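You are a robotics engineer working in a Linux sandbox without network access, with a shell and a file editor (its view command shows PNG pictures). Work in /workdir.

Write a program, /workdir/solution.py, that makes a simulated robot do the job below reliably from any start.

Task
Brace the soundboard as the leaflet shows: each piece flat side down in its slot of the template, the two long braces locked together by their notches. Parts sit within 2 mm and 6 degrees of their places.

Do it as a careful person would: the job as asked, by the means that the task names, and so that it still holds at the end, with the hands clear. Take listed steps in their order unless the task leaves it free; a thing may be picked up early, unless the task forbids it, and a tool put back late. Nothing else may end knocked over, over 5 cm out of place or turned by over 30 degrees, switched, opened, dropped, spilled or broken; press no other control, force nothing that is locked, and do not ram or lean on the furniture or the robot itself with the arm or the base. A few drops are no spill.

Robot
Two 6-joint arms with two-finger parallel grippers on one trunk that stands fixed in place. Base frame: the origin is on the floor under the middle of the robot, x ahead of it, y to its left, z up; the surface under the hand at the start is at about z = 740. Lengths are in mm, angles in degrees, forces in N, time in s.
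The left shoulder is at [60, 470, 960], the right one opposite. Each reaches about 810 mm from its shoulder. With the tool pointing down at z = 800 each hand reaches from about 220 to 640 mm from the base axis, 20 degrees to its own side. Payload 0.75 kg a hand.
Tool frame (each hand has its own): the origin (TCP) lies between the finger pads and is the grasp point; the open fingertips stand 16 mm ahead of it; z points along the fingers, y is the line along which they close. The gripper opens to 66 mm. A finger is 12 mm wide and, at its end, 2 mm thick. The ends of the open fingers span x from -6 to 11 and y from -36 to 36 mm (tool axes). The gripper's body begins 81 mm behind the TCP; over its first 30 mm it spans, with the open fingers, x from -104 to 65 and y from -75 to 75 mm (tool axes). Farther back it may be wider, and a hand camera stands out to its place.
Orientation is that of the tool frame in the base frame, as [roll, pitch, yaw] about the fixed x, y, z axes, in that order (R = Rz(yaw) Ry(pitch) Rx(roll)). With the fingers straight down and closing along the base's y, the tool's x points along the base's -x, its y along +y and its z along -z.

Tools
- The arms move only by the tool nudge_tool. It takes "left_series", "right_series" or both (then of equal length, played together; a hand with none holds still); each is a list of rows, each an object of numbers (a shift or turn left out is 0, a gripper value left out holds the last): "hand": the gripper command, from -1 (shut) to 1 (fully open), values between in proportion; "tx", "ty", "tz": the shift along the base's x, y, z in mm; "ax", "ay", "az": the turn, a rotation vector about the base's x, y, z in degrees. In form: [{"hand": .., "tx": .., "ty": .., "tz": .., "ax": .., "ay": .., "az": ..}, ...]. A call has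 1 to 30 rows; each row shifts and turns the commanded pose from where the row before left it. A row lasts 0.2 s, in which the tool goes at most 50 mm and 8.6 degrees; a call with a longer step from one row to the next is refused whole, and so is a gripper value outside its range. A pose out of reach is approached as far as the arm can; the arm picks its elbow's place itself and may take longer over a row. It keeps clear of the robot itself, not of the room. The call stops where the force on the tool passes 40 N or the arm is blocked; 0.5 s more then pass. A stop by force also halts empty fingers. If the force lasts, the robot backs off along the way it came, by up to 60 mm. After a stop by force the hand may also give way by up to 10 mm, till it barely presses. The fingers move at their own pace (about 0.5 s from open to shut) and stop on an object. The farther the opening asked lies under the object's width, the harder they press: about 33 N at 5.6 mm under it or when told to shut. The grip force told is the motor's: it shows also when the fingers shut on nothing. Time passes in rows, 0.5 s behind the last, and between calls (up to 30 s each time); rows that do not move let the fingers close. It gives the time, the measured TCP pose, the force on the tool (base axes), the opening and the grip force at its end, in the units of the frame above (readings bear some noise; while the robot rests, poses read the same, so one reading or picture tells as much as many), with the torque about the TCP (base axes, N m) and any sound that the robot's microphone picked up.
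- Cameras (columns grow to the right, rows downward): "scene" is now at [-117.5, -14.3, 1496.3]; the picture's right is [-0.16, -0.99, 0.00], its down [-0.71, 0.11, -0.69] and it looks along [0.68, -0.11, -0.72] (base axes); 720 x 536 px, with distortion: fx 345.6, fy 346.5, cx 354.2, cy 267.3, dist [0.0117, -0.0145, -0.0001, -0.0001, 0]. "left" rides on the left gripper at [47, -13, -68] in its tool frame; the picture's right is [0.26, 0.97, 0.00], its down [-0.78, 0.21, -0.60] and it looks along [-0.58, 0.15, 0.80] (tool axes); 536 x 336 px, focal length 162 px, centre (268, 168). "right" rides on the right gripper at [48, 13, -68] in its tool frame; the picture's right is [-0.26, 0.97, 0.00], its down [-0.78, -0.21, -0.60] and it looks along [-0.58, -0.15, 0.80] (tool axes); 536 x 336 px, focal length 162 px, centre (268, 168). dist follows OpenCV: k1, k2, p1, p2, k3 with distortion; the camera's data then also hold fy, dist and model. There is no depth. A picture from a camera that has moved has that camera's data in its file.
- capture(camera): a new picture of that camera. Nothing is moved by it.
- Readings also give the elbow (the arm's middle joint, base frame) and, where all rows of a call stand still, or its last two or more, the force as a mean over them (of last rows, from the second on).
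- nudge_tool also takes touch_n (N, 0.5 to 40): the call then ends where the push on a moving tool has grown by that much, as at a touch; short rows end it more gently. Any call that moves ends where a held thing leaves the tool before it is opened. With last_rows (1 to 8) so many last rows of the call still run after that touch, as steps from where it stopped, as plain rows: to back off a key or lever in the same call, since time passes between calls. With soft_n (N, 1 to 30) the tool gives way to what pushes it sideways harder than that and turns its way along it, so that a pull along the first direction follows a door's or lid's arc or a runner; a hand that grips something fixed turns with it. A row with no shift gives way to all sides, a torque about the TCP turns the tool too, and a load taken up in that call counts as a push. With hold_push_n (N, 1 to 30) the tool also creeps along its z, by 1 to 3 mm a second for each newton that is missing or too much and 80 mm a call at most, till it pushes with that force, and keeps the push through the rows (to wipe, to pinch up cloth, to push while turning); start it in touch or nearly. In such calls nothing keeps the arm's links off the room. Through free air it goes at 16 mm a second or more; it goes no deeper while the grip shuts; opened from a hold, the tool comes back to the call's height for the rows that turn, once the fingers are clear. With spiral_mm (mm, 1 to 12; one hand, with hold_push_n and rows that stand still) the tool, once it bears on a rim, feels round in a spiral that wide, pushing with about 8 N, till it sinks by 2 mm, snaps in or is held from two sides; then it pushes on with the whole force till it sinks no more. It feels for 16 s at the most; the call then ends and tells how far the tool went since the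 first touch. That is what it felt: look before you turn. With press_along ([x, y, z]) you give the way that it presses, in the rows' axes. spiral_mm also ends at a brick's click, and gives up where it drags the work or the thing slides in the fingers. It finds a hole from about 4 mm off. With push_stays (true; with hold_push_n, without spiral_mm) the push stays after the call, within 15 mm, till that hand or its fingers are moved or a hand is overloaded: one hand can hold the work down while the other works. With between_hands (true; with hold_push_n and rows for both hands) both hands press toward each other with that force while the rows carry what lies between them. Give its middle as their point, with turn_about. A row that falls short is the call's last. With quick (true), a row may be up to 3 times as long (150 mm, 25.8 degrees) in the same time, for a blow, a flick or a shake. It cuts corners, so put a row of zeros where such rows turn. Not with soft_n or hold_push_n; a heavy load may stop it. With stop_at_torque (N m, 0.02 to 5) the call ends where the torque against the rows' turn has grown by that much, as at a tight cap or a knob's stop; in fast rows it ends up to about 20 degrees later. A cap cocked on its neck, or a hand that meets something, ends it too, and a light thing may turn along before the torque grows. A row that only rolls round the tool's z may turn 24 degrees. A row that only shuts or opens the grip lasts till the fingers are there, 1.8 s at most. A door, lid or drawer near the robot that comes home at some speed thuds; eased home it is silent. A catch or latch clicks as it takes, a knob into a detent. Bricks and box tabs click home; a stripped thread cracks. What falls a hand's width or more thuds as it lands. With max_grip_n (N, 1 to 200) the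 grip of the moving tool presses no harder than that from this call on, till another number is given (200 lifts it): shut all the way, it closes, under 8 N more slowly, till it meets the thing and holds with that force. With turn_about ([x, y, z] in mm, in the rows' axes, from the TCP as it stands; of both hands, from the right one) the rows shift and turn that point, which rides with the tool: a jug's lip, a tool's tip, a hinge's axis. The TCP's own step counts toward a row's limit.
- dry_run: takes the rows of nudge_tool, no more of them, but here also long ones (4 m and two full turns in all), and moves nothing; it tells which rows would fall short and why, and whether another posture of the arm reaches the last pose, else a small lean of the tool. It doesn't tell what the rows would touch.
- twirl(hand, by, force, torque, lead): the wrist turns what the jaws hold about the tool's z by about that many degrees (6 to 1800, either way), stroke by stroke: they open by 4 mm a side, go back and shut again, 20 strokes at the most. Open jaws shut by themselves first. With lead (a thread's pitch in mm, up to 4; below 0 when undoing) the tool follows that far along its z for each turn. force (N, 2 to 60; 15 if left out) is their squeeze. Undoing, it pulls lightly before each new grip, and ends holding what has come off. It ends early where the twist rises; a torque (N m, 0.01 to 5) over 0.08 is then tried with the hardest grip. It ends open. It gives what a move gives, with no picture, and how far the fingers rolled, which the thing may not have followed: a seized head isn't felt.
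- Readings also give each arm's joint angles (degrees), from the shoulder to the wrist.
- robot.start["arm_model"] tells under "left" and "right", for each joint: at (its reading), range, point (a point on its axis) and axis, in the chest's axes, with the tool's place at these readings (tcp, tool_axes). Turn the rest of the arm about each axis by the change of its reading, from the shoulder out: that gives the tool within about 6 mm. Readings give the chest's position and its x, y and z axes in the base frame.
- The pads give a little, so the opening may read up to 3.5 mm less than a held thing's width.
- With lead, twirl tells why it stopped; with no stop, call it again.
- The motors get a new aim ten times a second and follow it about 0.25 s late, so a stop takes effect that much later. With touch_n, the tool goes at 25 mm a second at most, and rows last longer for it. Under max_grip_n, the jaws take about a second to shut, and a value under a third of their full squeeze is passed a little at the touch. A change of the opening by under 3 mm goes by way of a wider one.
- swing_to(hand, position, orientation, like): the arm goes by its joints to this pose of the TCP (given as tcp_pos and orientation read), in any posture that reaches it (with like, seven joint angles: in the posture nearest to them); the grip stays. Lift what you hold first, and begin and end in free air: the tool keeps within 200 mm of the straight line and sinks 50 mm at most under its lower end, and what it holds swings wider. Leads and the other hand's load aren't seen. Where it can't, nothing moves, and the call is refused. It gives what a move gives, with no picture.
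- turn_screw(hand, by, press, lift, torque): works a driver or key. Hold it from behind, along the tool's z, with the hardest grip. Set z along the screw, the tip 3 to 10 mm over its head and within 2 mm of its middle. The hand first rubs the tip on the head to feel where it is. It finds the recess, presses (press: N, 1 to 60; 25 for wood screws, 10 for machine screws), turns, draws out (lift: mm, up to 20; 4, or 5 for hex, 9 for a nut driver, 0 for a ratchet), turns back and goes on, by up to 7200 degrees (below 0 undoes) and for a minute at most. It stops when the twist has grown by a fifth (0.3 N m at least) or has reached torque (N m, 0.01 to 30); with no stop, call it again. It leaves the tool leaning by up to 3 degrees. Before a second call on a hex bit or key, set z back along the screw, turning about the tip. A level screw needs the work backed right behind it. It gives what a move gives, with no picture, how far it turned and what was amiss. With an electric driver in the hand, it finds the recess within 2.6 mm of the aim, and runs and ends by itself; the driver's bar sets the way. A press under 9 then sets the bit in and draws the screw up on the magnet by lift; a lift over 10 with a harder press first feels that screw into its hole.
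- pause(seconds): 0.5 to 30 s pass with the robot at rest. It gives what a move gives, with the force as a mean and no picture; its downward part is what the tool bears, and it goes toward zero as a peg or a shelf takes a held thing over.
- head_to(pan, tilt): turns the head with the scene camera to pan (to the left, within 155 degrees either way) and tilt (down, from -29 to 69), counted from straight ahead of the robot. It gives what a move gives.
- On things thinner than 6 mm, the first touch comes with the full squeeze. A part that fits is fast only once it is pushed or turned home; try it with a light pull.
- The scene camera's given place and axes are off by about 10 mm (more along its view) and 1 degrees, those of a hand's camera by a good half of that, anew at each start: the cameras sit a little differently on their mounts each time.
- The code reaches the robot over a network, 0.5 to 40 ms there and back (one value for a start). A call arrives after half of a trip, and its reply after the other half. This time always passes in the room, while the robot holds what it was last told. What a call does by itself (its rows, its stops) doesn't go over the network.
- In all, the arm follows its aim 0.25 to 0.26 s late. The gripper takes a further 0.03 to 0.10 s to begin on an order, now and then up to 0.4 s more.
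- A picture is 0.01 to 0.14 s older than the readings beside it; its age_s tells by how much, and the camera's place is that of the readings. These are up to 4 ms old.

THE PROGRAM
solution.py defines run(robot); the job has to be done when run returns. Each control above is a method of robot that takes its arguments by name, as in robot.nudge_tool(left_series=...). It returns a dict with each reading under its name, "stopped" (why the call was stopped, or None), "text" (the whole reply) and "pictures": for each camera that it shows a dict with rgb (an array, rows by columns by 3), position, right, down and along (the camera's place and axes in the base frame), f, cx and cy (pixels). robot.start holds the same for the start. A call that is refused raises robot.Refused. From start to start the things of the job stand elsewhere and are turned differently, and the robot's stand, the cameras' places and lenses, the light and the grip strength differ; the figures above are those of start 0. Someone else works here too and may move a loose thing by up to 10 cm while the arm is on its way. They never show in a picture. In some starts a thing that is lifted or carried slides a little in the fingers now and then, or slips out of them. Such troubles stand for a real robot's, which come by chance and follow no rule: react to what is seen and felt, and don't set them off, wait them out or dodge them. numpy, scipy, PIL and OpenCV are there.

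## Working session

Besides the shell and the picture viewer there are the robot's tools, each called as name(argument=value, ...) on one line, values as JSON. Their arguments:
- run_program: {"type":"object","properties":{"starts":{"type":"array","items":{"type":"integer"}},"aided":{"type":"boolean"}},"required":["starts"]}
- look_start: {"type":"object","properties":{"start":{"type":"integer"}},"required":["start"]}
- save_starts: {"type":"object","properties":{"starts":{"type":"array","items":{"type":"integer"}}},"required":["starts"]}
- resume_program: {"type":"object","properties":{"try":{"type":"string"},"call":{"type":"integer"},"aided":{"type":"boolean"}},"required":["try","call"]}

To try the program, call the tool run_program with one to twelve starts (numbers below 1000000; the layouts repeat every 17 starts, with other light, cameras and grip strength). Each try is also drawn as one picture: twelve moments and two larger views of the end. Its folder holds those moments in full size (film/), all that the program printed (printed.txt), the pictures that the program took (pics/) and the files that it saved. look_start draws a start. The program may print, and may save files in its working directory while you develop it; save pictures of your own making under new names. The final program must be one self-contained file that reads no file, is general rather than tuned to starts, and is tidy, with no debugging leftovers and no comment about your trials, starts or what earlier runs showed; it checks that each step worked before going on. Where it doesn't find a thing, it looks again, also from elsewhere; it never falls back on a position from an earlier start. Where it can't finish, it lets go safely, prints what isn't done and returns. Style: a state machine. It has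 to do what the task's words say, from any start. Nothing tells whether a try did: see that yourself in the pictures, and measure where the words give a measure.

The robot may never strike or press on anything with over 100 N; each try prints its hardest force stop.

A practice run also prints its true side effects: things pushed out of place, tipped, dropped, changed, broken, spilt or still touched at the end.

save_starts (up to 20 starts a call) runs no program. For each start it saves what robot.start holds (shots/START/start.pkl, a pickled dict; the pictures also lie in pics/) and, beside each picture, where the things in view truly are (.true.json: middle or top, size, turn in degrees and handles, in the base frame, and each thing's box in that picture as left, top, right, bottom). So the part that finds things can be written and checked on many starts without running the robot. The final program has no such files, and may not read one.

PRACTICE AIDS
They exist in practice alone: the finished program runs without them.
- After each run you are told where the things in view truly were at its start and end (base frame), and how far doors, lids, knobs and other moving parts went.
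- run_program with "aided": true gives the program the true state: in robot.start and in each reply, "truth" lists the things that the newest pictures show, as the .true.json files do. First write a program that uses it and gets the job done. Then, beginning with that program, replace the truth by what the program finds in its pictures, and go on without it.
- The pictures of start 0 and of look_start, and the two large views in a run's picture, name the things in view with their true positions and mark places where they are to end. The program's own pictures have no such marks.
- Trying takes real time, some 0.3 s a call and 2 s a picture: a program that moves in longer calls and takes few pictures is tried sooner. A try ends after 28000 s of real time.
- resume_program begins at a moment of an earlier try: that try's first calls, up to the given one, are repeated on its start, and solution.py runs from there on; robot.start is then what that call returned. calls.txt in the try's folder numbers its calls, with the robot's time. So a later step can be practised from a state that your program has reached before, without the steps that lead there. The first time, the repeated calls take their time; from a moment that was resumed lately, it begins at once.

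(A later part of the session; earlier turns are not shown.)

```bash
cd /workdir; cat src/a_geo.py src/b_kin.py src/c_view.py
```

```text
import copy
from collections import namedtuple

import numpy as np
import cv2
from scipy import ndimage
from scipy.interpolate import CubicSpline
from scipy.linalg import block_diag
from scipy.spatial import ConvexHull, cKDTree
from scipy.spatial.transform import Rotation

DEG = np.pi / 180


# ----------------------------------------------------------------------------
# Rigid motions, as 4 x 4 matrices in mm
# ----------------------------------------------------------------------------

def frame(rotation=None, origin=(0, 0, 0)):
    pose = np.eye(4)
    if rotation is not None:
        pose[:3, :3] = rotation
    pose[:3, 3] = origin
    return pose


def shift(x=0.0, y=0.0, z=0.0):
    return frame(None, (x, y, z))


def turn(axis, degrees):
    c, s = np.cos(degrees * DEG), np.sin(degrees * DEG)
    i, j = {"x": (1, 2), "y": (2, 0), "z": (0, 1)}[axis]
    pose = np.eye(4)
    pose[i, i], pose[i, j], pose[j, i], pose[j, j] = c, -s, s, c
    return pose


def flat_pose(x, y, z, yaw):
    return shift(x, y, z) @ turn("z", yaw)


def inverse(pose):
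    return frame(pose[:3, :3].T, -pose[:3, :3].T @ pose[:3, 3])


def apply(pose, points):
    return np.asarray(points) @ pose[:3, :3].T + pose[:3, 3]


def twist(step):
    """The motion of a step: three shifts in mm and a rotation vector in degrees."""
    return frame(cv2.Rodrigues(np.asarray(step[3:], float) * DEG)[0], step[:3])


def twists(steps):
    poses = np.tile(np.eye(4), (len(steps), 1, 1))
    poses[:, :3, :3] = Rotation.from_rotvec(steps[:, 3:], degrees=True).as_matrix()
    poses[:, :3, 3] = steps[:, :3]
    return poses


def rotation_vector(matrix):
    return Rotation.from_matrix(matrix).as_rotvec(degrees=True)


def offset(start, end):
    """The step from start to end, in the axes of start."""
    motion = inverse(start) @ end
    return np.r_[motion[:3, 3], rotation_vector(motion[:3, :3])]


def difference(start, end):
    """The step from start to end, in the base's axes."""
    return np.r_[end[:3, 3] - start[:3, 3], rotation_vector(end[:3, :3] @ start[:3, :3].T)]


def moved(pose, step):
    """The pose after a step in the base's axes."""
    return frame(twist(step)[:3, :3] @ pose[:3, :3], pose[:3, 3] + step[:3])


def raised(pose, height):
    return shift(z=height) @ pose


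def yaw_of(pose):
    return np.arctan2(pose[1, 0], pose[0, 0]) / DEG


def wrap(degrees, period=360):
    return (degrees + period / 2) % period - period / 2


def norm(vector):
    return float(np.linalg.norm(vector))


def unit(vectors):
    return vectors / np.maximum(np.linalg.norm(vectors, axis=-1, keepdims=True), 1e-9)


# ----------------------------------------------------------------------------
# The arms' kinematics
# ----------------------------------------------------------------------------

SIDE = {"left": -1, "right": 1}
UPPER_ARM, ELBOW_OFFSET, FOREARM, HAND = 300.0, 60.0, 300.0, 200.0
JOINT_MIN = np.array([-175, -104, 2, -175, -105, -175.0])
JOINT_MAX = np.array([175, 70, 178, 175, 126, 175.0])
POINTING_DOWN = turn("y", 180)


def shoulder(side):
    return np.array([60.0, -470.0 * SIDE[side], 960.0])


def links(side, q):
    """The frames at the shoulder, the elbow, the wrist and the TCP."""
    sign = SIDE[side]
    upper = frame(None, shoulder(side)) @ turn("z", sign * q[0]) @ turn("y", q[1])
    elbow = upper @ shift(ELBOW_OFFSET, 0, UPPER_ARM) @ turn("y", q[2] - 90)
    wrist = elbow @ shift(FOREARM) @ turn("x", sign * q[3]) @ turn("y", q[4])
    return upper, elbow, wrist, wrist @ turn("x", sign * q[5]) @ shift(HAND) @ turn("y", 90)


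def forward(side, q):
    return links(side, q)[3]


def joints_for(side, pose):
    """The joint angles that give this pose of the TCP, or None beyond the arm's length."""
    sign = SIDE[side]
    wrist = pose[:3, 3] - HAND * pose[:3, 2] - shoulder(side)
    upper, bend = np.hypot(UPPER_ARM, ELBOW_OFFSET), np.arctan2(ELBOW_OFFSET, UPPER_ARM)
    cosine = (wrist @ wrist - upper ** 2 - FOREARM ** 2) / (2 * upper * FOREARM)
    if abs(cosine) >= 1:
        return None
    fold = np.arccos(cosine)
    lean = (np.arctan2(np.hypot(wrist[0], wrist[1]), wrist[2])
            - np.arctan2(FOREARM * np.sin(fold), upper + FOREARM * cosine))
    q = np.array([np.arctan2(wrist[1], wrist[0]), lean - bend, fold + bend]) / DEG
    rest = (turn("z", q[0]) @ turn("y", q[1] + q[2] - 90)).T[:3, :3] @ (pose @ turn("y", -90))[:3, :3]
    hand = np.array([np.arctan2(rest[1, 0], -rest[2, 0]), np.arccos(np.clip(rest[0, 0], -1, 1)),
                     np.arctan2(rest[0, 1], rest[0, 2])]) / DEG
    return np.r_[q, hand] * [sign, 1, 1, sign, 1, sign]


# ----------------------------------------------------------------------------
# Pictures, and fitting a pose to edges in them
# ----------------------------------------------------------------------------

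def given_pose(picture):
    axes = np.array([picture["right"], picture["down"], picture["along"]], float).T
    return frame(Rotation.from_matrix(axes).as_matrix(), picture["position"])


def sample(image, pixels):
    """The image's values at any array of (column, row) places."""
    places = (pixels - 0.5).astype(np.float32).reshape(-1, 1, 2)
    parts = [cv2.remap(image, places[i:i + 30000], None, cv2.INTER_LINEAR, borderMode=cv2.BORDER_REPLICATE)
             for i in range(0, len(places), 30000)]
    shape = pixels.shape[:-1] + image.shape[2:]
    return np.concatenate(parts).reshape(shape) if parts else np.zeros(shape, np.float32)


def blurred(image, sigma):
    return cv2.GaussianBlur(image.astype(np.float32), (0, 0), sigma)


def lattice(area, cell):
    return np.meshgrid(np.arange(area[0], area[1], cell), np.arange(area[2], area[3], cell), indexing="ij")


def ramp(values, low, high):
    return np.clip((values - low) / (high - low), 0, 1)


class Camera:
    """A lens at a pose. The robot hides some of its pixels, and pieces cover some more."""

    def __init__(self, picture, pose):
        self.pose = pose
        self.focal = np.array([picture["f"], picture.get("fy", picture["f"])])
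        self.centre = np.array([picture["cx"], picture["cy"]])
        self.dist = np.array(picture.get("dist", np.zeros(5)), float)
        self.size = np.array(np.shape(picture["rgb"])[1::-1])
        self.hidden = self.covered = np.zeros(self.size[::-1], np.float32)

    @property
    def eye(self):
        return self.pose[:3, 3]

    def lens(self, local):
        flat = local[..., :2] / np.maximum(local[..., 2:], 1e-3)
        if self.dist.any():
            r2 = np.minimum((flat ** 2).sum(-1, keepdims=True), 2.5)
            flat = flat * (1 + r2 * (self.dist[0] + r2 * (self.dist[1] + r2 * self.dist[4])))
        return np.clip(flat * self.focal + self.centre, -5000, 5000)

    def project(self, points, pose=None):
        return self.lens(apply(inverse(self.pose if pose is None else pose), points))

    def sees(self, pixels):
        return ((pixels > 3) & (pixels < self.size - 3)).all(-1) & (sample(self.hidden, pixels) < 0.3)

    def normals(self, points, tangents, across):
        """Pixels of edge points, the edges' normals there, and pixels per mm along across."""
        pixels = self.project(points)
        along = unit(self.project(points + 0.05 * tangents) - pixels)
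        normals = np.stack([along[:, 1], -along[:, 0]], -1)
        scale = ((self.project(points + 0.05 * across) - pixels) * normals).sum(1) / 0.05
        return pixels, normals * np.where(scale < 0, -1, 1)[:, None], abs(scale)

    def slopes(self, points, normals, pose):
        """How far points move along their normals in the picture for a step of a pose that carries them."""
        pixels = self.project(points)
        pull = np.stack([((self.project(points + 0.01 * axis) - pixels) * normals).sum(1) / 0.01
                         for axis in np.eye(3)], -1)
        return np.c_[pull @ pose[:3, :3], DEG * np.cross(points - pose[:3, 3], pull) @ pose[:3, :3]]


class View(Camera):
    """A picture, with how sure its camera's pose is."""

    def __init__(self, name, picture, pose, spread, gains=(1, 1, 1)):
        super().__init__(picture, pose)
        self.name, self.spread, self.located = name, spread, False
        self.raw = np.asarray(picture["rgb"], np.float32)[..., :3]
        self.balance(gains)

    def balance(self, gains):
        self.rgb = blurred(self.raw * np.array(gains, np.float32), 0.6)
        self.blurs = {}

    def layers(self, blur):
        """For each pixel: how pale it is, how much like fresh wood, and whether the robot leaves it free."""
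        if blur not in self.blurs:
            red, green, blue = (blurred(self.rgb, blur) if blur else self.rgb).transpose(2, 0, 1) + 5
            woody = ramp(red / green, 0.85, 1.0) * ramp(red / green, 1.62, 1.42) * ramp(blue / red, 0.9, 0.78)
            seen = np.pad(1 - self.hidden[2:-2, 2:-2], 2)
            self.blurs[blur] = np.dstack([np.log(green + blue), woody, seen]).astype(np.float32)
        return self.blurs[blur]


def strongest_step(rise, places, reach):
    """The place and height of the best peak in each row of rise; near ones are preferred."""
    rows = np.arange(len(rise))
    peak = np.zeros(rise.shape, bool)
    peak[:, 1:-1] = (rise[:, 1:-1] >= rise[:, :-2]) & (rise[:, 1:-1] > rise[:, 2:])
    best = np.argmax(rise * peak * (1 - 0.4 * (places / reach) ** 2), 1)
    height = (rise * peak)[rows, best]
    weight = np.maximum(rise - 0.6 * height[:, None], 0) * (abs(places - places[best][:, None]) < 1.1)
    return (weight * places).sum(1) / np.maximum(weight.sum(1), 1e-6), height


def jacobian(function, x, step=1e-3):
    value = function(x)
    return value, np.stack([(function(x + step * axis) - value) / step for axis in np.eye(len(x))], -1)


def robust_fit(misses, x, prior, noise, rounds=3):
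    """Gauss-Newton on misses(x) with outliers damped; prior is the information of x about 0."""
    for _ in range(rounds):
        value, slope = jacobian(misses, x)
        weight = 1 / (1 + (value / noise) ** 2) ** 2 / noise ** 2
        information = (slope.T * weight) @ slope + prior
        x = x - np.linalg.solve(information, slope.T @ (weight * value) + prior @ x)
    return x, np.linalg.inv(information)


def anneal(score, spread, blurs, seed=0, count=400):
    """Search for the step with the best score(steps, blur), from wide to narrow."""
    random = np.random.default_rng(seed)
    mean, scatter = np.zeros(len(spread)), spread
    information = np.linalg.inv(spread)
    for blur in blurs:
        steps = random.multivariate_normal(mean, scatter, count, method="eigh")
        steps[0] = mean
        merit = score(steps, blur) - 0.002 * np.einsum("ni,ij,nj->n", steps, information, steps)
        best = steps[np.argsort(-merit)[:count // 12]]
        mean, scatter = best.mean(0), 0.9 * np.cov(best.T) + 0.3 * scatter
    return mean


def spread_of(*sigmas):
    return np.diag(np.array(sigmas, float) ** 2)
```

```bash
cd /workdir; cat src/g_arm.py
```

```text
# ----------------------------------------------------------------------------
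# An arm. Its readings are off by a shift of its base, a turn of each joint and
# a slip of the camera's mount; these are learnt from views of the template.
# ----------------------------------------------------------------------------

ERROR_SIZE = np.r_[10, 10, 4, [3] * 6, [4] * 3, [0.6] * 3]
MODEL_SPREAD = spread_of(0.6, 0.6, 0.6, 0.17, 0.17, 0.17)
SAG = np.array([0, -1.1, -0.45, 0, 0, 0])
DEAD_BAND = np.array([0.13, 0.65, 0.36, 0.1, 0.15, 0.2])
STIFFNESS = np.array([1.4, 3.5, 3.5, 0.8, 1.2, 0.2])
ROW_SHIFT, ROW_TURN, MOST_ROWS = 45.0, 8.0, 30
FULLY_OPEN = 66.0


class Trouble(Exception):
    """A step didn't work."""


class Arm:
    def __init__(self, rig, side):
        self.rig, self.side = rig, side
        self.error, self.doubt = np.zeros(15), np.diag(ERROR_SIZE ** 2)
        self.sightings, self.fingertips = [], None
        self.correction = np.eye(4)
        self.load = self.hold = None
        self.leads = SAG + np.outer([-1, 1], DEAD_BAND)
        self.command = forward(side, self.q + SAG)

    def reading(self, name):
        return self.rig.reading[f"{self.side}_{name}"]

    @property
    def opening(self):
        return self.reading("opening")

    @property
    def read_pose(self):
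        rotation = Rotation.from_euler("xyz", self.reading("orientation"), degrees=True).as_matrix()
        return frame(rotation, self.reading("tcp_pos"))

    @property
    def q(self):
        rounded, exact = np.delete(self.reading("joint angles"), 2), joints_for(self.side, self.read_pose)
        return exact if exact is not None and abs(exact - rounded).max() < 1 else rounded

    def tool_at(self, q, error=None):
        error = self.error if error is None else error
        return shift(*error[:3]) @ forward(self.side, q + error[3:9])

    def mount(self, error=None):
        return MOUNT[self.side] @ twist((self.error if error is None else error)[9:])

    def camera_at(self, q, error=None):
        return self.tool_at(q, error) @ self.mount(error)

    @property
    def pose(self):
        """Where the tool truly is."""
        return self.correction @ self.tool_at(self.q)

    def solve(self, pose):
        """The readings with which the tool truly stands at this pose, and the room that this leaves the joints."""
        q = joints_for(self.side, shift(*-self.error[:3]) @ inverse(self.correction) @ pose)
        if q is None:
            return None, -np.inf
        q = q - self.error[3:9]
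        return q, min(2 * (JOINT_MAX[1] - q[1]), 0.5 * (JOINT_MAX[5] - 8 - abs(q[5])), 100 - abs(q[0]),
                      q[2] - 20, 160 - q[2], 75 - abs(q[3]), q[4] - 12, 122 - q[4])

    def joints(self, pose, margin=0.0):
        q, room = self.solve(pose)
        return q if room > margin else None

    def lifted(self, q, height):
        """The readings with the tool that much higher; a stretched arm draws in for it."""
        pose = forward(self.side, q)
        wrist = pose[:3, 3] - HAND * pose[:3, 2] - shoulder(self.side)
        reach = max(norm(wrist), 585.0)
        inward = min(1.0, np.sqrt(max(reach ** 2 - (wrist[2] + height) ** 2, 0)) / norm(wrist[:2])) - 1
        return joints_for(self.side, shift(*inward * wrist[:2], height) @ pose)

    def camera_spread(self):
        q = self.q
        camera = self.camera_at(q)
        slope = jacobian(lambda error: offset(camera, self.camera_at(q, error)), self.error)[1]
        return 2 * (slope @ self.doubt @ slope.T + MODEL_SPREAD)

    def learn(self, view):
        """Take a view that the template has located into the model of the arm's errors."""
        if (np.sqrt(np.diag(view.spread)) < [0.7, 0.7, 0.7, 0.2, 0.2, 0.2]).all():
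            weights = np.linalg.cholesky(np.linalg.inv(view.spread + MODEL_SPREAD)).T
            apart = [sighting for sighting in self.sightings if abs(sighting[0] - view.q).max() > 4]
            self.sightings = apart + [(view.q, view.pose, weights)]
            self.refit()

    def refit(self):
        def misses(error):
            parts = [weights @ offset(seen, self.camera_at(q, error)) for q, seen, weights in self.sightings]
            if self.fingertips:
                view, points, pixels, normals = self.fingertips
                parts.append(((view.project(points, self.mount(error)) - pixels) * normals).sum(1) / 0.6)
            return np.concatenate(parts)

        prior = np.diag(ERROR_SIZE ** -2.0)
        for rounds in range(3 if len(self.sightings) < 8 else 1):
            value, slope = jacobian(misses, self.error)
            weight = 1 / (1 + (value / 3) ** 2) if rounds or len(self.sightings) >= 8 else np.ones(len(value))
            self.doubt = np.linalg.inv((slope.T * weight) @ slope + prior)
            self.error = self.error - self.doubt @ (slope.T @ (weight * value) + prior @ self.error)

    def find_fingertips(self, views):
        """Learn the camera's mount from the fingertips, which stand still while the background changes."""
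        view = copy.copy(views[0])
        view.rgb = np.percentile([each.rgb for each in views], 80, axis=0).astype(np.float32)
        for reach in (8, 5, 3, 2):
            view.pose = self.mount()
            edges = fingertip_edges(view, self.opening, reach)
            if edges:
                self.fingertips = (view, *edges)
                self.refit()

    def adopt(self, view):
        """Trust this view of the arm's own camera over the model, while the arm stays near."""
        self.correction = view.pose @ inverse(self.camera_at(view.q))

    def parts(self):
        pose = self.pose
        return ([apply(pose, part) for part in finger_parts(self.opening) + body_parts(self.side)]
                + [part + self.error[:3] for part in arm_parts(self.side, self.q + self.error[3:9])])

    def grips(self, shape):
        return abs(self.opening - shape.width + 1.2) < 2.8

    def points(self):
        """Points all over the hand and its load, in the tool's frame."""
        points = hand_points(self.side, self.opening)
        return np.vstack([points, apply(self.hold, self.load.shape.bulk)]) if self.load else points

    # Moving

    def play(self, commands, **options):
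        """Command these poses row by row; the reason where the robot stopped."""
        rows, last = [], self.command
        for command in commands:
            step = difference(last, command)
            count = int(np.ceil(max(norm(step[:3]) / ROW_SHIFT, norm(step[3:]) / ROW_TURN, 1)))
            rows += [dict(zip(("tx", "ty", "tz", "ax", "ay", "az"), map(float, step / count)))] * count
            last = command
        for first in range(0, len(rows), MOST_ROWS):
            stopped = self.rig.call("nudge_tool", **{f"{self.side}_series": rows[first:first + MOST_ROWS]}, **options)
            if stopped:
                self.command = self.read_pose if "measured one" in stopped else forward(self.side, self.q + SAG)
                return stopped
        self.command = last
        return None

    def loaded(self, q, force):
        """How far the joints' aims must lead for the tool to push with this force."""
        tip = apply(forward(self.side, q), FINGERTIP)
        slope = jacobian(lambda angles: apply(forward(self.side, angles), FINGERTIP) - tip, q)[1]
        return slope.T @ np.asarray(force, float) / 1000 / DEG / STIFFNESS

    def follow(self, path, forces=None, settle=1):
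        """Go along joint readings. Each aim leads by what the joint's friction takes up."""
        path = np.array([self.q, *path])
        ways = np.zeros(6, int)
        commands = []
        for i in range(1, len(path)):
            ahead = path[min(i + 2, len(path) - 1)] - path[max(i - 2, 0)]
            ways = np.where(abs(ahead) > 0.03, np.sign(ahead), ways).astype(int)
            if forces is not None and ahead[1] > -0.6:
                ways[1] = 1
            lead = np.where(ways == 0, self.leads.mean(0), np.where(ways > 0, self.leads[1], self.leads[0]))
            if forces is not None:
                lead = lead + self.loaded(path[i], forces[i - 1])
            aim = np.clip(path[i] + lead, JOINT_MIN + [0, 0, 12, 0, 0, 0.5], JOINT_MAX - 0.2)
            commands.append(forward(self.side, aim))
        stopped = self.play(commands + commands[-1:] * settle)
        if stopped:
            raise Trouble(f"the {self.side} arm was stopped: {stopped}")
        return ways

    def move(self, path):
        """Follow a path through free air, and learn the joints' leads from how it ends."""
        far = abs(path[-1] - self.q).max() > 8
        ways = self.follow(path)
        short = np.clip(path[-1] - self.q, -1, 1)
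        self.leads += short * (np.array([ways < 0, ways > 0]) | (far & (ways != 0)))
        width = np.clip(self.leads[1] - self.leads[0], 0.6 * DEAD_BAND, 3.2 * DEAD_BAND)
        self.leads = np.where(ways > 0, self.leads[1] - np.outer([1, 0], width), self.leads[0] + np.outer([0, 1], width))

    def line(self, pose, pace):
        """Joint readings along the straight way to a pose, pace mm to a row."""
        start = self.pose
        step = difference(start, pose)
        count = int(np.ceil(max(norm(step[:3]), 3 * norm(step[3:])) / pace)) + 1
        path = [self.joints(moved(start, step * part), -6) for part in eased(count)]
        if any(q is None for q in path):
            raise Trouble(f"the {self.side} arm can't reach there")
        return path

    def glide(self, pose, pace=8.0, within=None, tries=5):
        """Go straight to a pose; with within, correct till the fingertips are that near."""
        self.move(self.line(pose, pace))
        for _ in range(tries if within else 0):
            miss = difference(self.pose @ shift(*FINGERTIP), pose @ shift(*FINGERTIP))
            if norm(miss[:3]) < within and norm(miss[3:]) < 0.5 * within:
                break
            self.move(self.line(pose, pace))

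    def press(self, stations):
        """Go through stations of (pose, force, rows) in touch with the work, pushing with those forces."""
        pose, force, path, forces = self.pose, np.zeros(3), [], []
        for next_pose, next_force, rows in stations:
            for part in np.arange(1, rows + 1) / rows:
                path.append(self.joints(moved(pose, part * difference(pose, next_pose)), -6))
                forces.append(force + part * (next_force - force))
            pose, force = next_pose, np.asarray(next_force, float)
        if any(q is None for q in path):
            raise Trouble(f"the {self.side} arm can't reach there")
        self.follow(path, forces)

    def relax(self):
        """Stop pushing: friction keeps the joints where they are."""
        self.follow([self.q] * 2, settle=0)

    def set_fingers(self, opening, **options):
        row = {"hand": float(np.clip(2 * opening / FULLY_OPEN - 1, -1, 1))}
        self.rig.call("nudge_tool", **{f"{self.side}_series": [row, {"tx": 0}, {"tx": 0}]}, **options)

    def swing(self, q):
        """Go by the joints to these readings; this also fixes the commanded pose anew."""
        command = forward(self.side, q + self.leads.mean(0))
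        stopped = self.rig.call("swing_to", hand=self.side, position=command[:3, 3].tolist(),
                                orientation=Rotation.from_matrix(command[:3, :3]).as_euler("xyz", True).tolist(),
                                like=np.insert(q, 2, 0).tolist())
        self.command = forward(self.side, self.q + SAG) if stopped else command
        self.correction = np.eye(4)


def eased(count):
    """The shares of a way after each of so many rows, slow at both ends."""
    time = np.arange(1, count + 1) / count
    return time - 0.8 * np.sin(2 * np.pi * time) / (2 * np.pi)


def tool_pose(tip, heading, pitch=0.0, lean=0.0):
    """The tool with its fingertips at tip. Its camera looks toward heading, where pitch turns the fingers too;
    lean turns them to the left of that."""
    return flat_pose(*tip, heading) @ turn("x", lean) @ turn("y", -pitch) @ POINTING_DOWN @ shift(*-FINGERTIP)
```

```bash
cd /workdir; cat src/d_template.py src/e_solid.py
```

```text
# ----------------------------------------------------------------------------
# The template. Its frame lies on the floor of the slots where the long braces
# cross; x runs to the neck.
# ----------------------------------------------------------------------------

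BENCH_Z = 740.0
BOARD_Z = 752.0
FLOOR_Z = 755.0
SLOT_DEPTH = 2.8
BOARD_BOX = (-258.0, 208.0, -165.0, 165.0)
NOTCH_AT = 26.0
SOUND_HOLE = (70.0, 43.85)
OUTLINE = (202.0, 203.2, 201.4, 191.7, 172.3, 147.2, 119.7, 98.2, 95.0,
           108.1, 134.6, 164.7, 188.3, 204.0, 213.6, 216.4, 214.8, 213.4)
OUTLINE_ANGLES = (0, 13.21, 22.97, 31.17, 38.35, 45.28, 53.32, 66.88, 83.93,
                  99.46, 111.34, 120.0, 127.98, 136.2, 144.96, 155.11, 168.48, 180)

# name: kind of piece, x, y, turn, length, width; in the leaflet's order
SLOTS = {
    "bridge plate": ("bridge plate", -75.1, 0.0, 90, 85.1, 33.1),
    "notched long brace": ("notched long brace", -18.45, -18.45, 45, 293.5, 8.9),
    "lapped long brace": ("lapped long brace", -18.45, 18.45, -45, 293.5, 8.9),
    "long tone bar": ("long tone bar", -134.0, -13.0, 74, 197.5, 8.9),
    "short tone bar": ("short tone bar", -177.7, 17.0, 74, 141.6, 8.9),
    "far lower finger brace": ("finger brace", -11.0, 59.0, 45, 45.3, 7.9),
    "near lower finger brace": ("finger brace", -11.0, -59.0, -45, 45.3, 7.9),
    "far upper finger brace": ("finger brace", 93.0, 53.0, 0, 45.3, 7.9),
    "near upper finger brace": ("finger brace", 93.0, -53.0, 0, 45.3, 7.9),
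    "flat neck brace": ("flat neck brace", 157.0, 0.0, 90, 121.1, 19.0),
    "thick cross bar": ("thick cross bar", 128.0, 0.0, 90, 171.3, 11.9),
}
ORANGE = np.array([160.0, 95.0, 55.0])


def slot_pose(name):
    return flat_pose(*SLOTS[name][1:3], 0, SLOTS[name][3])


def outline(count):
    """Points round the template's edge, and the outward normals there."""
    curve = CubicSpline(np.array(OUTLINE_ANGLES) * DEG, OUTLINE, bc_type="clamped")
    angle = np.linspace(-np.pi, np.pi, count, endpoint=False)
    radius, slope = curve(abs(angle))[:, None], (curve(abs(angle), 1) * np.sign(angle))[:, None]
    out = np.c_[np.cos(angle), np.sin(angle), 0 * angle]
    round_ = np.c_[-np.sin(angle), np.cos(angle), 0 * angle]
    return radius * out - [20, 0, 0], unit(radius * out - slope * round_)


def template_edges():
    """Points where dark meets orange, the normals into the orange, its width, and the slots' names."""
    parts = [(*outline(360), 6.0, "")]
    angle = np.linspace(0, 2 * np.pi, 80, endpoint=False)
    ring = np.c_[np.cos(angle), np.sin(angle), 0 * angle]
    parts.append((ring * SOUND_HOLE[1] + [SOUND_HOLE[0], 0, 0], -ring, 4.0, ""))
    for name, (_, _, _, _, length, width) in SLOTS.items():
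        pose = slot_pose(name)
        along = np.linspace(2.5 - length / 2, length / 2 - 2.5, int(length / 4))
        if "long brace" in name:
            along = along[abs(along - NOTCH_AT) > 8]
        across = np.linspace(2.5 - width / 2, width / 2 - 2.5, max(3, int(width / 3)))
        for sign in (1, -1):
            for x, y, axis, room in ((along, sign * width / 2, 1, width), (sign * length / 2, across, 0, length)):
                points = apply(pose, np.stack(np.broadcast_arrays(x, y, 0.0), -1))
                parts.append((points, np.tile(-sign * pose[:3, axis], (len(points), 1)), room, name))
    return (np.vstack([p[0] for p in parts]), np.vstack([p[1] for p in parts]),
            np.concatenate([[p[2]] * len(p[0]) for p in parts]),
            np.concatenate([[p[3]] * len(p[0]) for p in parts]))


def orangeness(rgb):
    red, green = rgb[..., 0], rgb[..., 1]
    return ramp((red - green) / (red + 25), 0.19, 0.30) * ramp(red, 50, 85)


class Template:
    """The template's place on the bench; it also tells where a camera truly is."""

    def __init__(self, pose):
        self.pose = pose
        points, normals, self.room, self.names = template_edges()
        self.points, self.normals = apply(pose, points), normals @ pose[:3, :3].T
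        self.filled = set()

    @classmethod
    def search(cls, view):
        """Find the template in a picture of the whole bench; None where it doesn't show."""
        cell, area, half = 4.0, (0, 1100, -800, 800), 68
        xs, ys = lattice(area, cell)
        pixels = view.project(np.dstack([xs, ys, 0 * xs + FLOOR_Z]))
        seen = sample(view.rgb, pixels) * view.sees(pixels)[..., None]
        seen = blurred(np.dstack([seen[..., 0] - seen[..., 1], 0.4 * seen[..., 0]]), 0.8)
        best = (0.0, None)
        for yaw in range(0, 360, 4):
            sketch = cls.sketch(yaw, cell, half)
            match = cv2.matchTemplate(seen, sketch, cv2.TM_CCOEFF_NORMED)
            _, value, _, (column, row) = cv2.minMaxLoc(match)
            if value > best[0]:
                best = value, flat_pose(area[0] + (row + half) * cell, area[2] + (column + half) * cell,
                                        FLOOR_Z, yaw)
        if best[0] < 0.25:
            return None
        template, given = cls(best[1]), view.pose
        view.spread = spread_of(10, 10, 10, 1.5, 1.5, 1.5)
        if not template.locate(view):
            return None
        pose = given @ inverse(view.pose) @ template.pose
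        template = cls(flat_pose(pose[0, 3], pose[1, 3], FLOOR_Z, yaw_of(pose)))
        view.pose = template.pose @ inverse(pose) @ given
        return template

    @staticmethod
    def sketch(yaw, cell, half):
        image = np.full((2 * half + 1, 2 * half + 1, 2), (-25, 22), np.float32)

        def fill(points, colour):
            corners = apply(turn("z", yaw), points)[:, 1::-1] / cell + half
            cv2.fillPoly(image, [np.int32(corners * 16)], colour, shift=4)

        x0, x1, y0, y1 = BOARD_BOX
        fill(np.array([[x0, y0, 0], [x1, y0, 0], [x1, y1, 0], [x0, y1, 0]]), (30, 60))
        points, normals = outline(60)
        fill(points + 5 * normals, (55, 60))
        fill(points - 2 * normals, (12, 26))
        angle = np.linspace(0, 2 * np.pi, 20)
        fill(np.c_[np.cos(angle), np.sin(angle), 0 * angle] * SOUND_HOLE[1] + [SOUND_HOLE[0], 0, 0], (30, 60))
        for name, (*_, length, width) in SLOTS.items():
            box = np.array([[-1, -1, 0], [1, -1, 0], [1, 1, 0], [-1, 1, 0]]) * [length / 2, width / 2 - 2, 0]
            fill(apply(slot_pose(name), box), (55, 60))
        return blurred(image, 0.8)

    def slot(self, name):
        return self.pose @ slot_pose(name)

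    def open_edges(self):
        return ~np.isin(self.names, list(self.filled))

    def match(self, view, reach):
        """The edge points that are found, where, the normals, and how many ought to show."""
        towards = ((view.eye - self.points) * self.normals).sum(1)
        points = self.points + np.outer(towards < 0, [0, 0, SLOT_DEPTH])
        pixels, normals, scale = view.normals(points, np.cross(self.normals, [0, 0, 1]), self.normals)
        showing = (self.room - SLOT_DEPTH * abs(towards) / max(view.eye[2] - FLOOR_Z, 1)) * scale
        keep = self.open_edges() & (showing > (1.5 if view.name == "scene" else 3)) & view.sees(pixels)
        keep &= sample(view.covered, pixels) < 0.3
        points, pixels, normals = points[keep], pixels[keep], normals[keep]
        places = np.arange(-reach - 1.5, reach + 1.51, 0.25)
        rgb = sample(view.rgb, pixels[:, None] + places[:, None] * normals[:, None])
        rise = rgb[:, 8:-4, 0] - rgb[:, 4:-8, 0]
        if view.name != "scene":
            rise = rise * (orangeness(rgb[:, 12:]) > 0.1)
        place, height = strongest_step(rise, places[6:-6], reach)
        found = height > 7
        return points[found], (pixels + place[:, None] * normals)[found], normals[found], len(points)

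    def coarse_step(self, view, start, spread, seed):
        keep = np.flatnonzero(self.open_edges())[::3]
        bright = apply(inverse(start), self.points[keep] + 3 * self.normals[keep])
        dark = apply(inverse(start), self.points[keep] - 7 * self.normals[keep])
        orange = orangeness(view.rgb) * (1 - view.hidden)
        count = max(view.sees(view.lens(bright)).sum(), 20)

        def score(steps, blur):
            poses, image = twists(steps), np.pad(blurred(orange, blur)[1:-1, 1:-1], 1)
            sums = [sample(image, view.lens((points - poses[:, None, :3, 3]) @ poses[:, :3, :3])).sum(1)
                    for points in (bright, dark)]
            return (sums[0] - sums[1]) / count

        blurs = np.array([5, 5, 4, 4, 3, 3, 2, 2, 1.5, 1.5, 1]) * (0.4 if view.name == "scene" else 1)
        return anneal(score, spread, blurs, seed)

    def locate(self, view, attempts=3):
        """Correct the view's pose by the template's edges; False where too little of them shows."""
        start, spread = view.pose, view.spread
        prior, best = np.linalg.inv(spread), None
        if self.match(view, 2)[3] < 30:
            return False
        for attempt in range(attempts + 1):
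            step = self.coarse_step(view, start, spread, attempt) if attempt else np.zeros(6)
            for reach in (6, 4, 2.5, 2, 1.5):
                view.pose = start @ twist(step)
                points, pixels, normals, showing = self.match(view, reach)

                def misses(x):
                    return ((view.project(points, start @ twist(x)) - pixels) * normals).sum(1)

                step, scatter = robust_fit(misses, step, prior, reach / 3)
            hits = int((abs(misses(step)) < 0.5).sum())
            if step @ prior @ step < 60 and (best is None or hits > best[0]):
                best = hits, hits / max(showing, 1), step, scatter
            if best and best[1] > 0.75 and best[0] > 60:
                break
        if not best or best[0] < 30 or best[1] < 0.45:
            view.pose = start
            return False
        view.pose, view.spread, view.located = start @ twist(best[2]), best[3], True
        return True

    def gains(self, view):
        """The gains that give the slots' floor its known colour in this view."""
        keep = self.open_edges() & (self.room > 7)
        pixels = view.project(self.points[keep] + 4 * self.normals[keep])
        colours = sample(view.raw, pixels[view.sees(pixels)])
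        if len(colours) < 40:
            return None
        red = colours[:, 0] / np.maximum(colours[:, 1], 1)
        return ORANGE / np.median(colours[red >= np.median(red)], 0)


# ----------------------------------------------------------------------------
# The shape of a hand and its arm, in convex parts
# ----------------------------------------------------------------------------

MOUNT = {"left": twist([47.7, -12.6, -68, -31.13, -23.97, 72.44]),
         "right": twist([47.5, 12.6, -67, -25.67, -33.37, 100.8])}
FINGERTIP = np.array([3.0, 0.0, 17.1])
PAD_GAP = 0.33
# Cuts through a finger: z, least x, greatest x, thickness
FINGER_END = ((17.1, -1.95, 7.9, 1.9), (2.1, -4.4, 11.2, 7.6))
FINGER = (FINGER_END[0], (-34, -12, 17.5, 27), (-45, -18, 27, 29), (-81, -22, 24, 24))


def box(low, high):
    return np.array([[x, y, z] for x in (low[0], high[0]) for y in (low[1], high[1]) for z in (low[2], high[2])], float)


def finger_part(cuts, opening, sign):
    return np.array([[x, sign * (opening / 2 + PAD_GAP + y), z]
                     for z, x0, x1, thickness in cuts for x in (x0, x1) for y in (0, thickness)])


def finger_parts(opening):
    return [finger_part(cuts, opening, sign) for cuts in zip(FINGER, FINGER[1:]) for sign in (1, -1)]


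def body_parts(side):
    return [box((-104, -75, -135), (65, 75, -81)), box((-45, -45, -230), (45, 45, -135)),
            apply(MOUNT[side], box((-21, -21, -25), (21, 21, 0)))]


def arm_parts(side, q):
    _, elbow, wrist, _ = links(side, q)
    return [apply(elbow, box((-45, -40, -45), (FOREARM + 20, 40, 45))),
            apply(elbow @ turn("y", 90 - q[2]), box((-ELBOW_OFFSET - 40, -55, -UPPER_ARM), (0, 55, 20)))]


def filled(corners, counts):
    """A lattice of points through a part with eight corners."""
    points = corners.reshape(2, 2, 2, 3)
    for axis, count in enumerate(counts):
        points = np.linspace(points.take(0, axis), points.take(1, axis), count, axis=axis)
    return points.reshape(-1, 3)


def hand_points(side, opening):
    tips = [filled(finger_part(FINGER_END, opening, sign), (6, 5, 2)) for sign in (1, -1)]
    return np.vstack(tips + [filled(part, (6, 4, 3)) for part in finger_parts(opening)[:4]]
                     + [filled(part, (3, 7, 2) if i else (14, 12, 2)) for i, part in enumerate(body_parts(side))])


def shadow(view, parts):
    """The pixels that these parts, given in the base frame, may cover."""
    mask = np.zeros(view.hidden.shape, np.uint8)
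    for corners in parts:
        local = apply(inverse(view.pose), filled(corners, (6, 6, 6)))
        local = local[local[:, 2] > 3]
        if len(local) > 2:
            cv2.fillConvexPoly(mask, cv2.convexHull(np.int32(view.lens(local) * 8 - 4)), 1, shift=3)
    return cv2.dilate(mask, np.ones((5, 5))).astype(np.float32)


def fingertip_edges(view, opening, reach):
    """Points of the fingertips' outline, where a view posed in the tool's frame shows them, and the normals."""
    found = []
    for sign in (1, -1):
        corners = finger_part(FINGER_END, opening, sign)
        pixels = view.project(corners)
        hull = ConvexHull(pixels).vertices
        for a, b in zip(hull, np.roll(hull, -1)):
            length = norm(pixels[b] - pixels[a])
            if min(a, b) > 3 or a ^ b not in (1, 2, 4) or length < 5:
                continue
            points = corners[a] + np.linspace(0.2, 0.8, int(length / 2))[:, None] * (corners[b] - corners[a])
            normal = (pixels[b] - pixels[a])[::-1] * [1, -1] / length
            places = np.arange(-reach - 1, reach + 1.01, 0.25)
            green = sample(view.rgb[..., 1], view.project(points)[:, None] + places[:, None] * normal)
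            place, height = strongest_step(green[:, 4:] - green[:, :-4], places[2:-2], reach)
            found += [(p, view.project(p) + d * normal, normal) for p, d in zip(points[height > 8], place[height > 8])]
    return [np.array(column) for column in zip(*found)] if len(found) > 15 else None


def behind_box(low, high, eye, points):
    """Whether a box lies between the eye and each point, all in the box's frame."""
    rays = points - eye
    cuts = (np.array([low, high])[:, None] - eye) / np.where(abs(rays) < 1e-9, 1e-9, rays)
    return np.maximum(cuts.min(0).max(1), 0) < np.minimum(cuts.max(0).min(1), 1)
```

```bash
cd /workdir; cat src/f_piece.py src/h_bench.py
```

```text
# ----------------------------------------------------------------------------
# The pieces. A piece's frame lies in the middle of its flat side; x runs along
# it (to the notch, where it has one) and z up. It is known by the outline of
# its upper face, which is the brightest thing about.
# ----------------------------------------------------------------------------

NOTCH_WIDTH, NOTCH_DEPTH = 9.0, 8.0


class Shape:
    """A bar whose upper face follows a profile of (x, height)."""

    def __init__(self, width, profile, notch=None):
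        self.profile = np.array(profile, float)
        length, self.height = 2 * self.profile[-1, 0], self.profile[:, 1].max()
        self.length, self.width, self.notch = length, width, notch
        self.high = np.array([length / 2, width / 2, self.height])
        self.low = self.high * [-1, -1, 0]
        self.corners = box(self.low, self.high)
        self.bulk = filled(self.corners, (int(length / 6), 3, 2))
        self.thin = self.height < 8
        x, y = np.reshape(np.meshgrid(np.linspace(-0.5, 0.5, int(length)) * length,
                                      np.linspace(-0.5, 0.5, int(width) + 6) * width), (2, -1))
        self.skin = np.c_[x, y, self.top(x)]
        along = np.linspace(1.5 - length / 2, length / 2 - 1.5, int(np.clip(length / 2, 24, 110)))
        if notch == "up":
            along = along[abs(along - NOTCH_AT) > NOTCH_WIDTH / 2 + 1.5]
        across = np.linspace(1.3 - width / 2, width / 2 - 1.3, max(5, int(width / 2)))
        rims = [(along, sign * width / 2, (0, sign)) for sign in (1, -1)]
        rims += [(sign * length / 2, across, (sign, 0)) for sign in (1, -1)]
        x, y, ox, oy = np.hstack([np.broadcast_arrays(x, y, *out) for x, y, out in rims])
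        rise = (self.top(0.999 * x + 0.01) - self.top(0.999 * x - 0.01)) / 0.02
        self.points = np.c_[x, y, self.top(x)]
        self.faces = unit(np.c_[-rise, 0 * x, 1 + 0 * x])
        self.outwards = unit(np.c_[ox, oy, ox * rise])
        self.tangents = np.cross(self.faces, self.outwards)
        self.at_end = ox != 0
        # For the coarse search: two to four stretches of each side, and the two ends
        stretches = 4 if length > 150 else 2
        group = np.where(self.at_end, 2 * stretches + (ox > 0), (x / length + 0.5) * stretches // 1 + stretches * (oy > 0))
        self.coarse = np.array([np.flatnonzero(group == g)[np.linspace(0, (group == g).sum() - 1, 5).round().astype(int)]
                                for g in range(2 * stretches + 2)])

    def top(self, x):
        return np.interp(x, *self.profile.T)

    def showing(self, view, pose, others=()):
        """Which points of the outline ought to show; others are (shape, pose) of what may hide them."""
        points = apply(pose, self.points)
        rays = unit(apply(inverse(pose), view.eye) - self.points)
        keep = ((rays * self.faces).sum(1) > 0.15) & view.sees(view.project(points))
        for shape, place in others:
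            back = inverse(place)
            keep &= ~behind_box(shape.low - 0.5, shape.high + 0.5, apply(back, view.eye), apply(back, points))
        return keep

    def contrast(self, view, poses, blur=0.0):
        """For each pose and each stretch of the outline: how far it is paler inside than out, and how much shows."""
        index = self.coarse.ravel()
        step = max(1.3, (1.4 + blur) * norm(poses[0, :3, 3] - view.eye) / view.focal[0])
        inward = np.minimum(step, np.where(self.at_end, 6, self.width / 2))[index, None]
        points = np.vstack([self.points[index] - inward * self.outwards[index],
                            self.points[index] + (step + 0.5) * self.outwards[index]])
        local = inverse(view.pose) @ poses
        pixels = view.lens(points @ local[:, :3, :3].transpose(0, 2, 1) + local[:, None, :3, 3])
        pale, woody, seen = sample(view.layers(blur), pixels).reshape(len(poses), 2, -1, 3).transpose(3, 1, 0, 2)
        rays = unit(local[:, :3, 3])
        facing = -(rays[:, :, None] * local[:, :3, :3]).sum(1) @ self.faces[index].T
        shows = seen.min(0) * ramp(facing, 0.05, 0.25)
        value = np.tanh((pale[0] - pale[1]) / 0.3)
        value = np.minimum(value, value * woody[0]) * shows
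        return [part.reshape(len(poses), -1, 5).mean(2) for part in (value, shows)]

    def merit(self, views, poses, blur=0.0):
        """How well each pose explains the views, from below 0 up to 1."""
        value, shows = np.sum([self.contrast(view, poses, blur) for view in views], axis=0)
        stretches = (value + 0.3 * 0.25) / (shows + 0.25)
        return 0.6 * stretches.mean(1) + 0.4 * stretches.min(1)

    def doubt(self, camera, pose, spread):
        """How unsure the places of the piece's corners would be, in mm, after one more view."""
        index = np.flatnonzero(self.showing(camera, pose))
        points, axes = apply(pose, self.points[index]), pose[:3, :3].T
        normals = camera.normals(points, self.tangents[index] @ axes, self.outwards[index] @ axes)[1]
        slope = camera.slopes(points, normals, pose)
        scatter = np.linalg.inv(slope.T @ slope / 1.5 ** 2 + np.linalg.inv(spread))
        return norm(np.sqrt(np.diag(scatter)) * np.r_[1, 1, 1, DEG * self.high[[1, 0, 0]]])

    def match(self, view, pose, reach, others=()):
        """The numbers of the outline's points that are found, where, the normals, and how many ought to show."""
        index = np.flatnonzero(self.showing(view, pose, others))
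        axes = pose[:3, :3].T
        pixels, normals, scale = view.normals(apply(pose, self.points[index]), self.tangents[index] @ axes,
                                              self.outwards[index] @ axes)
        places = np.arange(-reach - 1.5, reach + 1.51, 0.25)
        green = sample(view.rgb[..., 1], pixels[:, None] + places[:, None] * normals[:, None])
        bright = np.maximum(green[:, :-12], green[:, 2:-10])
        brightest = bright.max(1, keepdims=True, initial=1)
        fall = (green[:, 4:-8] - green[:, 8:-4]) * ramp(bright / brightest, 0.65, 0.92)
        place, height = strongest_step(fall, places[6:-6], reach)
        found = (height > 7) & (scale * np.where(self.at_end[index], self.length, self.width) > 1.5)
        return index[found], (pixels + place[:, None] * normals)[found], normals[found], len(index)


def tapered(length, height, taper=1.0, end=None):
    half, end = length / 2, end or height
    return (-half, end), (taper - half, height), (half - taper, height), (half, end)


LONG_PROFILE = ((-146, 4), (-98.5, 12.1), (-59.5, 10), (-13.5, 16), (96, 16), (146, 4))
SHAPES = {
    "bridge plate": Shape(32, tapered(84, 4.4)),
    "notched long brace": Shape(8, LONG_PROFILE, "up"),
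    "lapped long brace": Shape(8, LONG_PROFILE, "down"),
    "long tone bar": Shape(8, tapered(196, 13, 42, 4)),
    "short tone bar": Shape(8, tapered(140, 13, 39, 4)),
    "finger brace": Shape(7, tapered(44, 11, 12.4, 4)),
    "flat neck brace": Shape(18, tapered(120, 6)),
    "thick cross bar": Shape(11, tapered(170, 17, 42, 7)),
}


def notch_contrast(view, pose, up):
    """How far the colour changes where a long brace would have its notch, on top or below."""
    side = np.sign(apply(inverse(pose), view.eye)[1])
    along = NOTCH_AT + np.arange(-15, 15.1)
    points = np.c_[along, np.tile([-2 * side, 16] if up else [4 * side, 2.5], (len(along), 1))]
    colours = np.log(sample(view.rgb, view.project(apply(pose, points))) + 5)
    return max(min(norm(colours[i - 2:i + 3].mean(0) - colours[i + k - 2:i + k + 3].mean(0)) for k in (-8, 8))
               for i in range(11, 20))


class Piece:
    """A piece, where it was last seen, and the slot that it has been put in."""

    def __init__(self, kind, pose):
        self.kind, self.pose, self.slot = kind, pose, None
        self.views = []

    @property
    def shape(self):
        return SHAPES[self.kind]


def candidates(shape, views, places, stances, count):
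    """Likely poses of a piece, best first, with their merits. Its middle is over one of the places."""
    view, poses = views[0], []
    pale, woody, seen = view.layers(0).transpose(2, 0, 1)
    across = 2 * int((shape.width + 16) * view.focal[0] / norm(places.mean(0) - view.eye)) + 3
    standing_out = (pale - cv2.erode(blurred(pale, 1), np.ones((across, across))) > 0.3) & (woody > 0.4)
    possible = cv2.dilate((standing_out | (seen < 0.5)).astype(np.float32), np.ones((2, 2)))
    spine = np.linspace(-0.42, 0.42, 9) * shape.length
    spine = np.c_[spine, 0 * spine, shape.top(spine)]
    for stance in stances:
        middles = places[sample(possible, view.project(places + [0, 0, apply(stance, spine[4])[2]])) > 0.5]
        for yaw in np.arange(0, 360 if shape.notch else 180, min(8, 400 / shape.length)):
            turned = turn("z", yaw) @ stance
            keep = sample(possible, view.project(middles[:, None] + apply(turned, spine))).mean(1) > 0.85
            poses.append(np.tile(turned, (keep.sum(), 1, 1)))
            poses[-1][:, :3, 3] += middles[keep]
    poses = np.concatenate(poses)
    blur = 2 if len(stances) > 2 else 0
    merits = np.concatenate([shape.merit(views, poses[i:i + 4000], blur) for i in range(0, len(poses), 4000)] + [[]])
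    found = []
    while len(found) < count and len(poses) and merits.max() > 0.1:
        best = poses[np.argmax(merits)]
        free = 1.0 if blur else 0.002
        spread = spread_of(2, 1.5, 3 * free, 8 * free, 5 * free, 200 / shape.length)
        found.append(settle(shape, views, best, spread, (2, 2, 1, 1, 1, 0, 0, 0) if blur else (0, 0, 0, 0)))
        near = inverse(best) @ poses
        apart = (abs(near[:, :2, 3]) > [0.3 * shape.length, 8]).any(1) | (abs(near[:, 1, 1]) < 0.94)
        poses, merits = poses[apart], merits[apart]
    return sorted(found, key=lambda entry: -entry[1])


def settle(shape, views, pose, spread, blurs=(3, 3, 2, 2, 1, 1, 0, 0, 0), seed=0):
    """The best pose about a given one, and its merit. The spread is in the piece's own axes."""
    step = anneal(lambda steps, blur: shape.merit(views, pose @ twists(steps), blur), spread, blurs, seed)
    pose = pose @ twist(step)
    return pose, float(shape.merit(views, pose[None])[0])


class Fit:
    """A piece's pose fitted to the edges in some views, whose own poses may give a little."""

    def __init__(self, shape, views, start, prior, spread, others=(), reaches=(3, 2, 1.5, 1.5)):
        self.shape, self.pose, self.views = shape, start, [copy.copy(view) for view in views]
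        size = 6 + 7 * len(views)
        known = block_diag(np.linalg.inv(spread), *[block_diag(np.linalg.inv(view.spread), 25) for view in views])
        swell = np.zeros(len(views))
        for reach in reaches:
            matches = [shape.match(view, self.pose, reach, others) for view in self.views]
            for _ in range(2):
                misses, slopes = zip(*[self.misses(i, *match[:3], swell[i], size) for i, match in enumerate(matches)])
                miss, slope = np.concatenate(misses), np.vstack(slopes)
                weight = 1 / (1 + (3 * miss / reach) ** 2) ** 2 / 0.4 ** 2
                state = np.concatenate([offset(prior, self.pose)] + [
                    np.r_[offset(given.pose, view.pose), s] for given, view, s in zip(views, self.views, swell)])
                scatter = np.linalg.inv((slope.T * weight) @ slope + known)
                step = -scatter @ (slope.T @ (weight * miss) + known @ state)
                self.pose = self.pose @ twist(step[:6])
                for view, part in zip(self.views, step[6:].reshape(-1, 7)):
                    view.pose = view.pose @ twist(part[:6])
                swell += step[12::7]
        self.spread = scatter[:6, :6]
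        self.strain = float(state @ known @ state)
        self.hits = [match[0][abs(miss) < 0.6] for match, miss in zip(matches, misses)]
        self.shown = [match[3] for match in matches]
        self.share = sum(map(len, self.hits)) / max(sum(self.shown), 10)
        self.worth = self.share - 0.004 * self.strain

    def misses(self, number, index, pixels, normals, swell, size):
        view = self.views[number]
        points = apply(self.pose, self.shape.points[index])
        miss = ((view.project(points) - pixels) * normals).sum(1)
        slope = np.zeros((len(index), size))
        slope[:, :6] = view.slopes(points, normals, self.pose)
        slope[:, 6 + 7 * number:12 + 7 * number] = -view.slopes(points, normals, view.pose)
        slope[:, 12 + 7 * number] = 1
        return miss + swell, slope


# ----------------------------------------------------------------------------
# The bench: what stands on it, and how high
# ----------------------------------------------------------------------------

REST_HEIGHT = 14.0
TALL = 1200.0


class Ground:
    """A map of heights about the template. What no view shows as bare bench counts as a low thing."""

    CELL = 2.0

    def __init__(self, template, scene):
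        x, y = template.pose[:2, 3]
        self.area = (x - 400, x + 440, y - 800, y + 800)
        self.xs, self.ys = lattice(self.area, self.CELL)
        local = apply(inverse(template.pose), self.points(0))
        self.bare = self.within(local, (-550, 550, -150, 150), 0) & (abs(local[..., 0]) > 290)
        self.bare, seen = self.shows_bench(scene)
        self.board = self.within(local, BOARD_BOX, 1)
        wide = ndimage.binary_opening(self.bare, iterations=4)
        near, left, right = self.xs[wide].min(), self.ys[wide].max(), self.ys[wide].min()
        self.bench = (self.xs > near) & (self.ys < left) & (self.ys > right)
        self.fixed = np.where(self.board, BOARD_Z, BENCH_Z)
        self.fixed[self.painted(apply(template.pose, outline(90)[0]))] = FLOOR_Z + SLOT_DEPTH
        self.slots = np.any([self.painted(apply(template.slot(name), np.array(
            [[-1, -1, 0], [1, -1, 0], [1, 1, 0], [-1, 1, 0]]) * [length / 2, width / 2, 0]))
            for name, (*_, length, width) in SLOTS.items()], 0)
        self.slots |= np.hypot(local[..., 0] - SOUND_HOLE[0], local[..., 1]) < SOUND_HOLE[1] + 2
        things = ndimage.binary_opening(self.bench & seen & ~self.bare & ~self.within(local, BOARD_BOX, 12), iterations=6)
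        labels = ndimage.label(things)[0]
        self.upright = things & np.isin(labels, labels[-30:])
        self.fixed[self.upright | (self.ys < right - 25)] = TALL
        self.fixed[self.ys > left + 60] = BENCH_Z + 120

    def points(self, z):
        return np.dstack([self.xs, self.ys, 0 * self.xs + z])

    @staticmethod
    def within(points, area, margin):
        x, y = points[..., 0], points[..., 1]
        return (x > area[0] - margin) & (x < area[1] + margin) & (y > area[2] - margin) & (y < area[3] + margin)

    def shows_bench(self, view):
        """Which cells have the colour of those that are taken for bare, and which cells show at all."""
        pixels = view.project(self.points(BENCH_Z + 1))
        seen, rgb = view.sees(pixels), sample(blurred(view.raw, 0.8), pixels)
        warmth = (rgb[..., 0] + 1) / (rgb[..., 1] + 1)
        known = warmth[seen & self.bare]
        return seen & (warmth < (1.16 * np.percentile(known, 30) if len(known) > 200 else 0)), seen

    def carve(self, view):
        self.bare |= self.shows_bench(view)[0] & (np.hypot(self.xs - view.eye[0], self.ys - view.eye[1]) < 250)

    def cells(self, points):
        cells = np.round((points[..., :2] - [self.area[0], self.area[2]]) / self.CELL).astype(int)
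        return tuple(np.clip(cells[..., axis], 0, self.xs.shape[axis] - 1) for axis in (0, 1))

    def painted(self, corners):
        mask = np.zeros(self.xs.shape, np.uint8)
        cv2.fillPoly(mask, [np.int32(np.stack(self.cells(corners)[::-1], -1))], 1)
        return mask > 0

    def cluttered(self):
        return self.bench & ~self.bare & ~self.board & ~ndimage.binary_dilation(self.upright, iterations=3)

    def places(self):
        """Where the middle of a loose piece may be on the bench."""
        return self.points(BENCH_Z)[ndimage.binary_dilation(self.cluttered(), iterations=2) & self.bench]


class Relief:
    """The heights of what is known, and of what may be there, with these pieces standing about."""

    def __init__(self, ground, pieces):
        self.ground, self.known = ground, ground.fixed.copy()
        for piece in pieces:
            points = apply(piece.pose, piece.shape.skin)
            np.maximum.at(self.known, ground.cells(points), points[:, 2])
        self.likely = np.maximum(self.known, BENCH_Z + REST_HEIGHT * ground.cluttered())
        self.near = ndimage.maximum_filter(self.likely, 11)

    def over(self, heights, points):
        """How far each point is above these heights."""
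        return points[:, 2] - heights[self.ground.cells(points)]


def stances(kind):
    """How a piece may lie on the bench or, if it is thin, on the rest."""
    if kind == "flat neck brace":
        return [np.eye(4), shift(z=REST_HEIGHT)]
    if kind != "bridge plate":
        return [np.eye(4)]
    return ([shift(z=z) for z in (0, 6, REST_HEIGHT)] + [shift(z=10) @ turn("y", tilt) for tilt in (-14, 14)]
            + [shift(z=abs(tilt) / 4) @ turn("x", tilt) for tilt in (-45, -22, 22, 45)])


def survey(scene, kinds, places):
    """The pieces of these kinds that show in the scene. Long ones go first, and leave their places to no other."""
    found = []
    for kind in sorted(set(kinds), key=lambda kind: (kind == "bridge plate", -SHAPES[kind].length, kind)):
        shape, wanted = SHAPES[kind], kinds.count(kind)
        for pose, merit in candidates(shape, [scene], places, stances(kind)[:2], wanted + 2) if len(places) else []:
            if wanted and merit > 0.45 and (abs(apply(inverse(pose), places)[:, :2]) < 4).all(1).any():
                found.append(Piece(kind, pose))
                places = beside(found[-1], places)
                wanted -= 1
    return found


def beside(piece, places):
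    return places[(abs(apply(inverse(piece.pose), places)[:, :2]) > piece.shape.high[:2] + 7).any(1)]


def heaps(places):
    """The places in clusters of a hand's size at most, the largest first."""
    places = places[(np.round(places[:, :2] / Ground.CELL) % 2 == 0).all(1)]
    while len(places):
        tree = cKDTree(places)
        crowds = tree.query_ball_point(places, 20, return_length=True)
        if crowds.max() < 15:
            return
        middle = places[np.argmax(crowds * tree.query_ball_point(places, 80, return_length=True))]
        near = np.linalg.norm(places - middle, axis=1) < 110
        yield places[near]
        places = places[~near]
```

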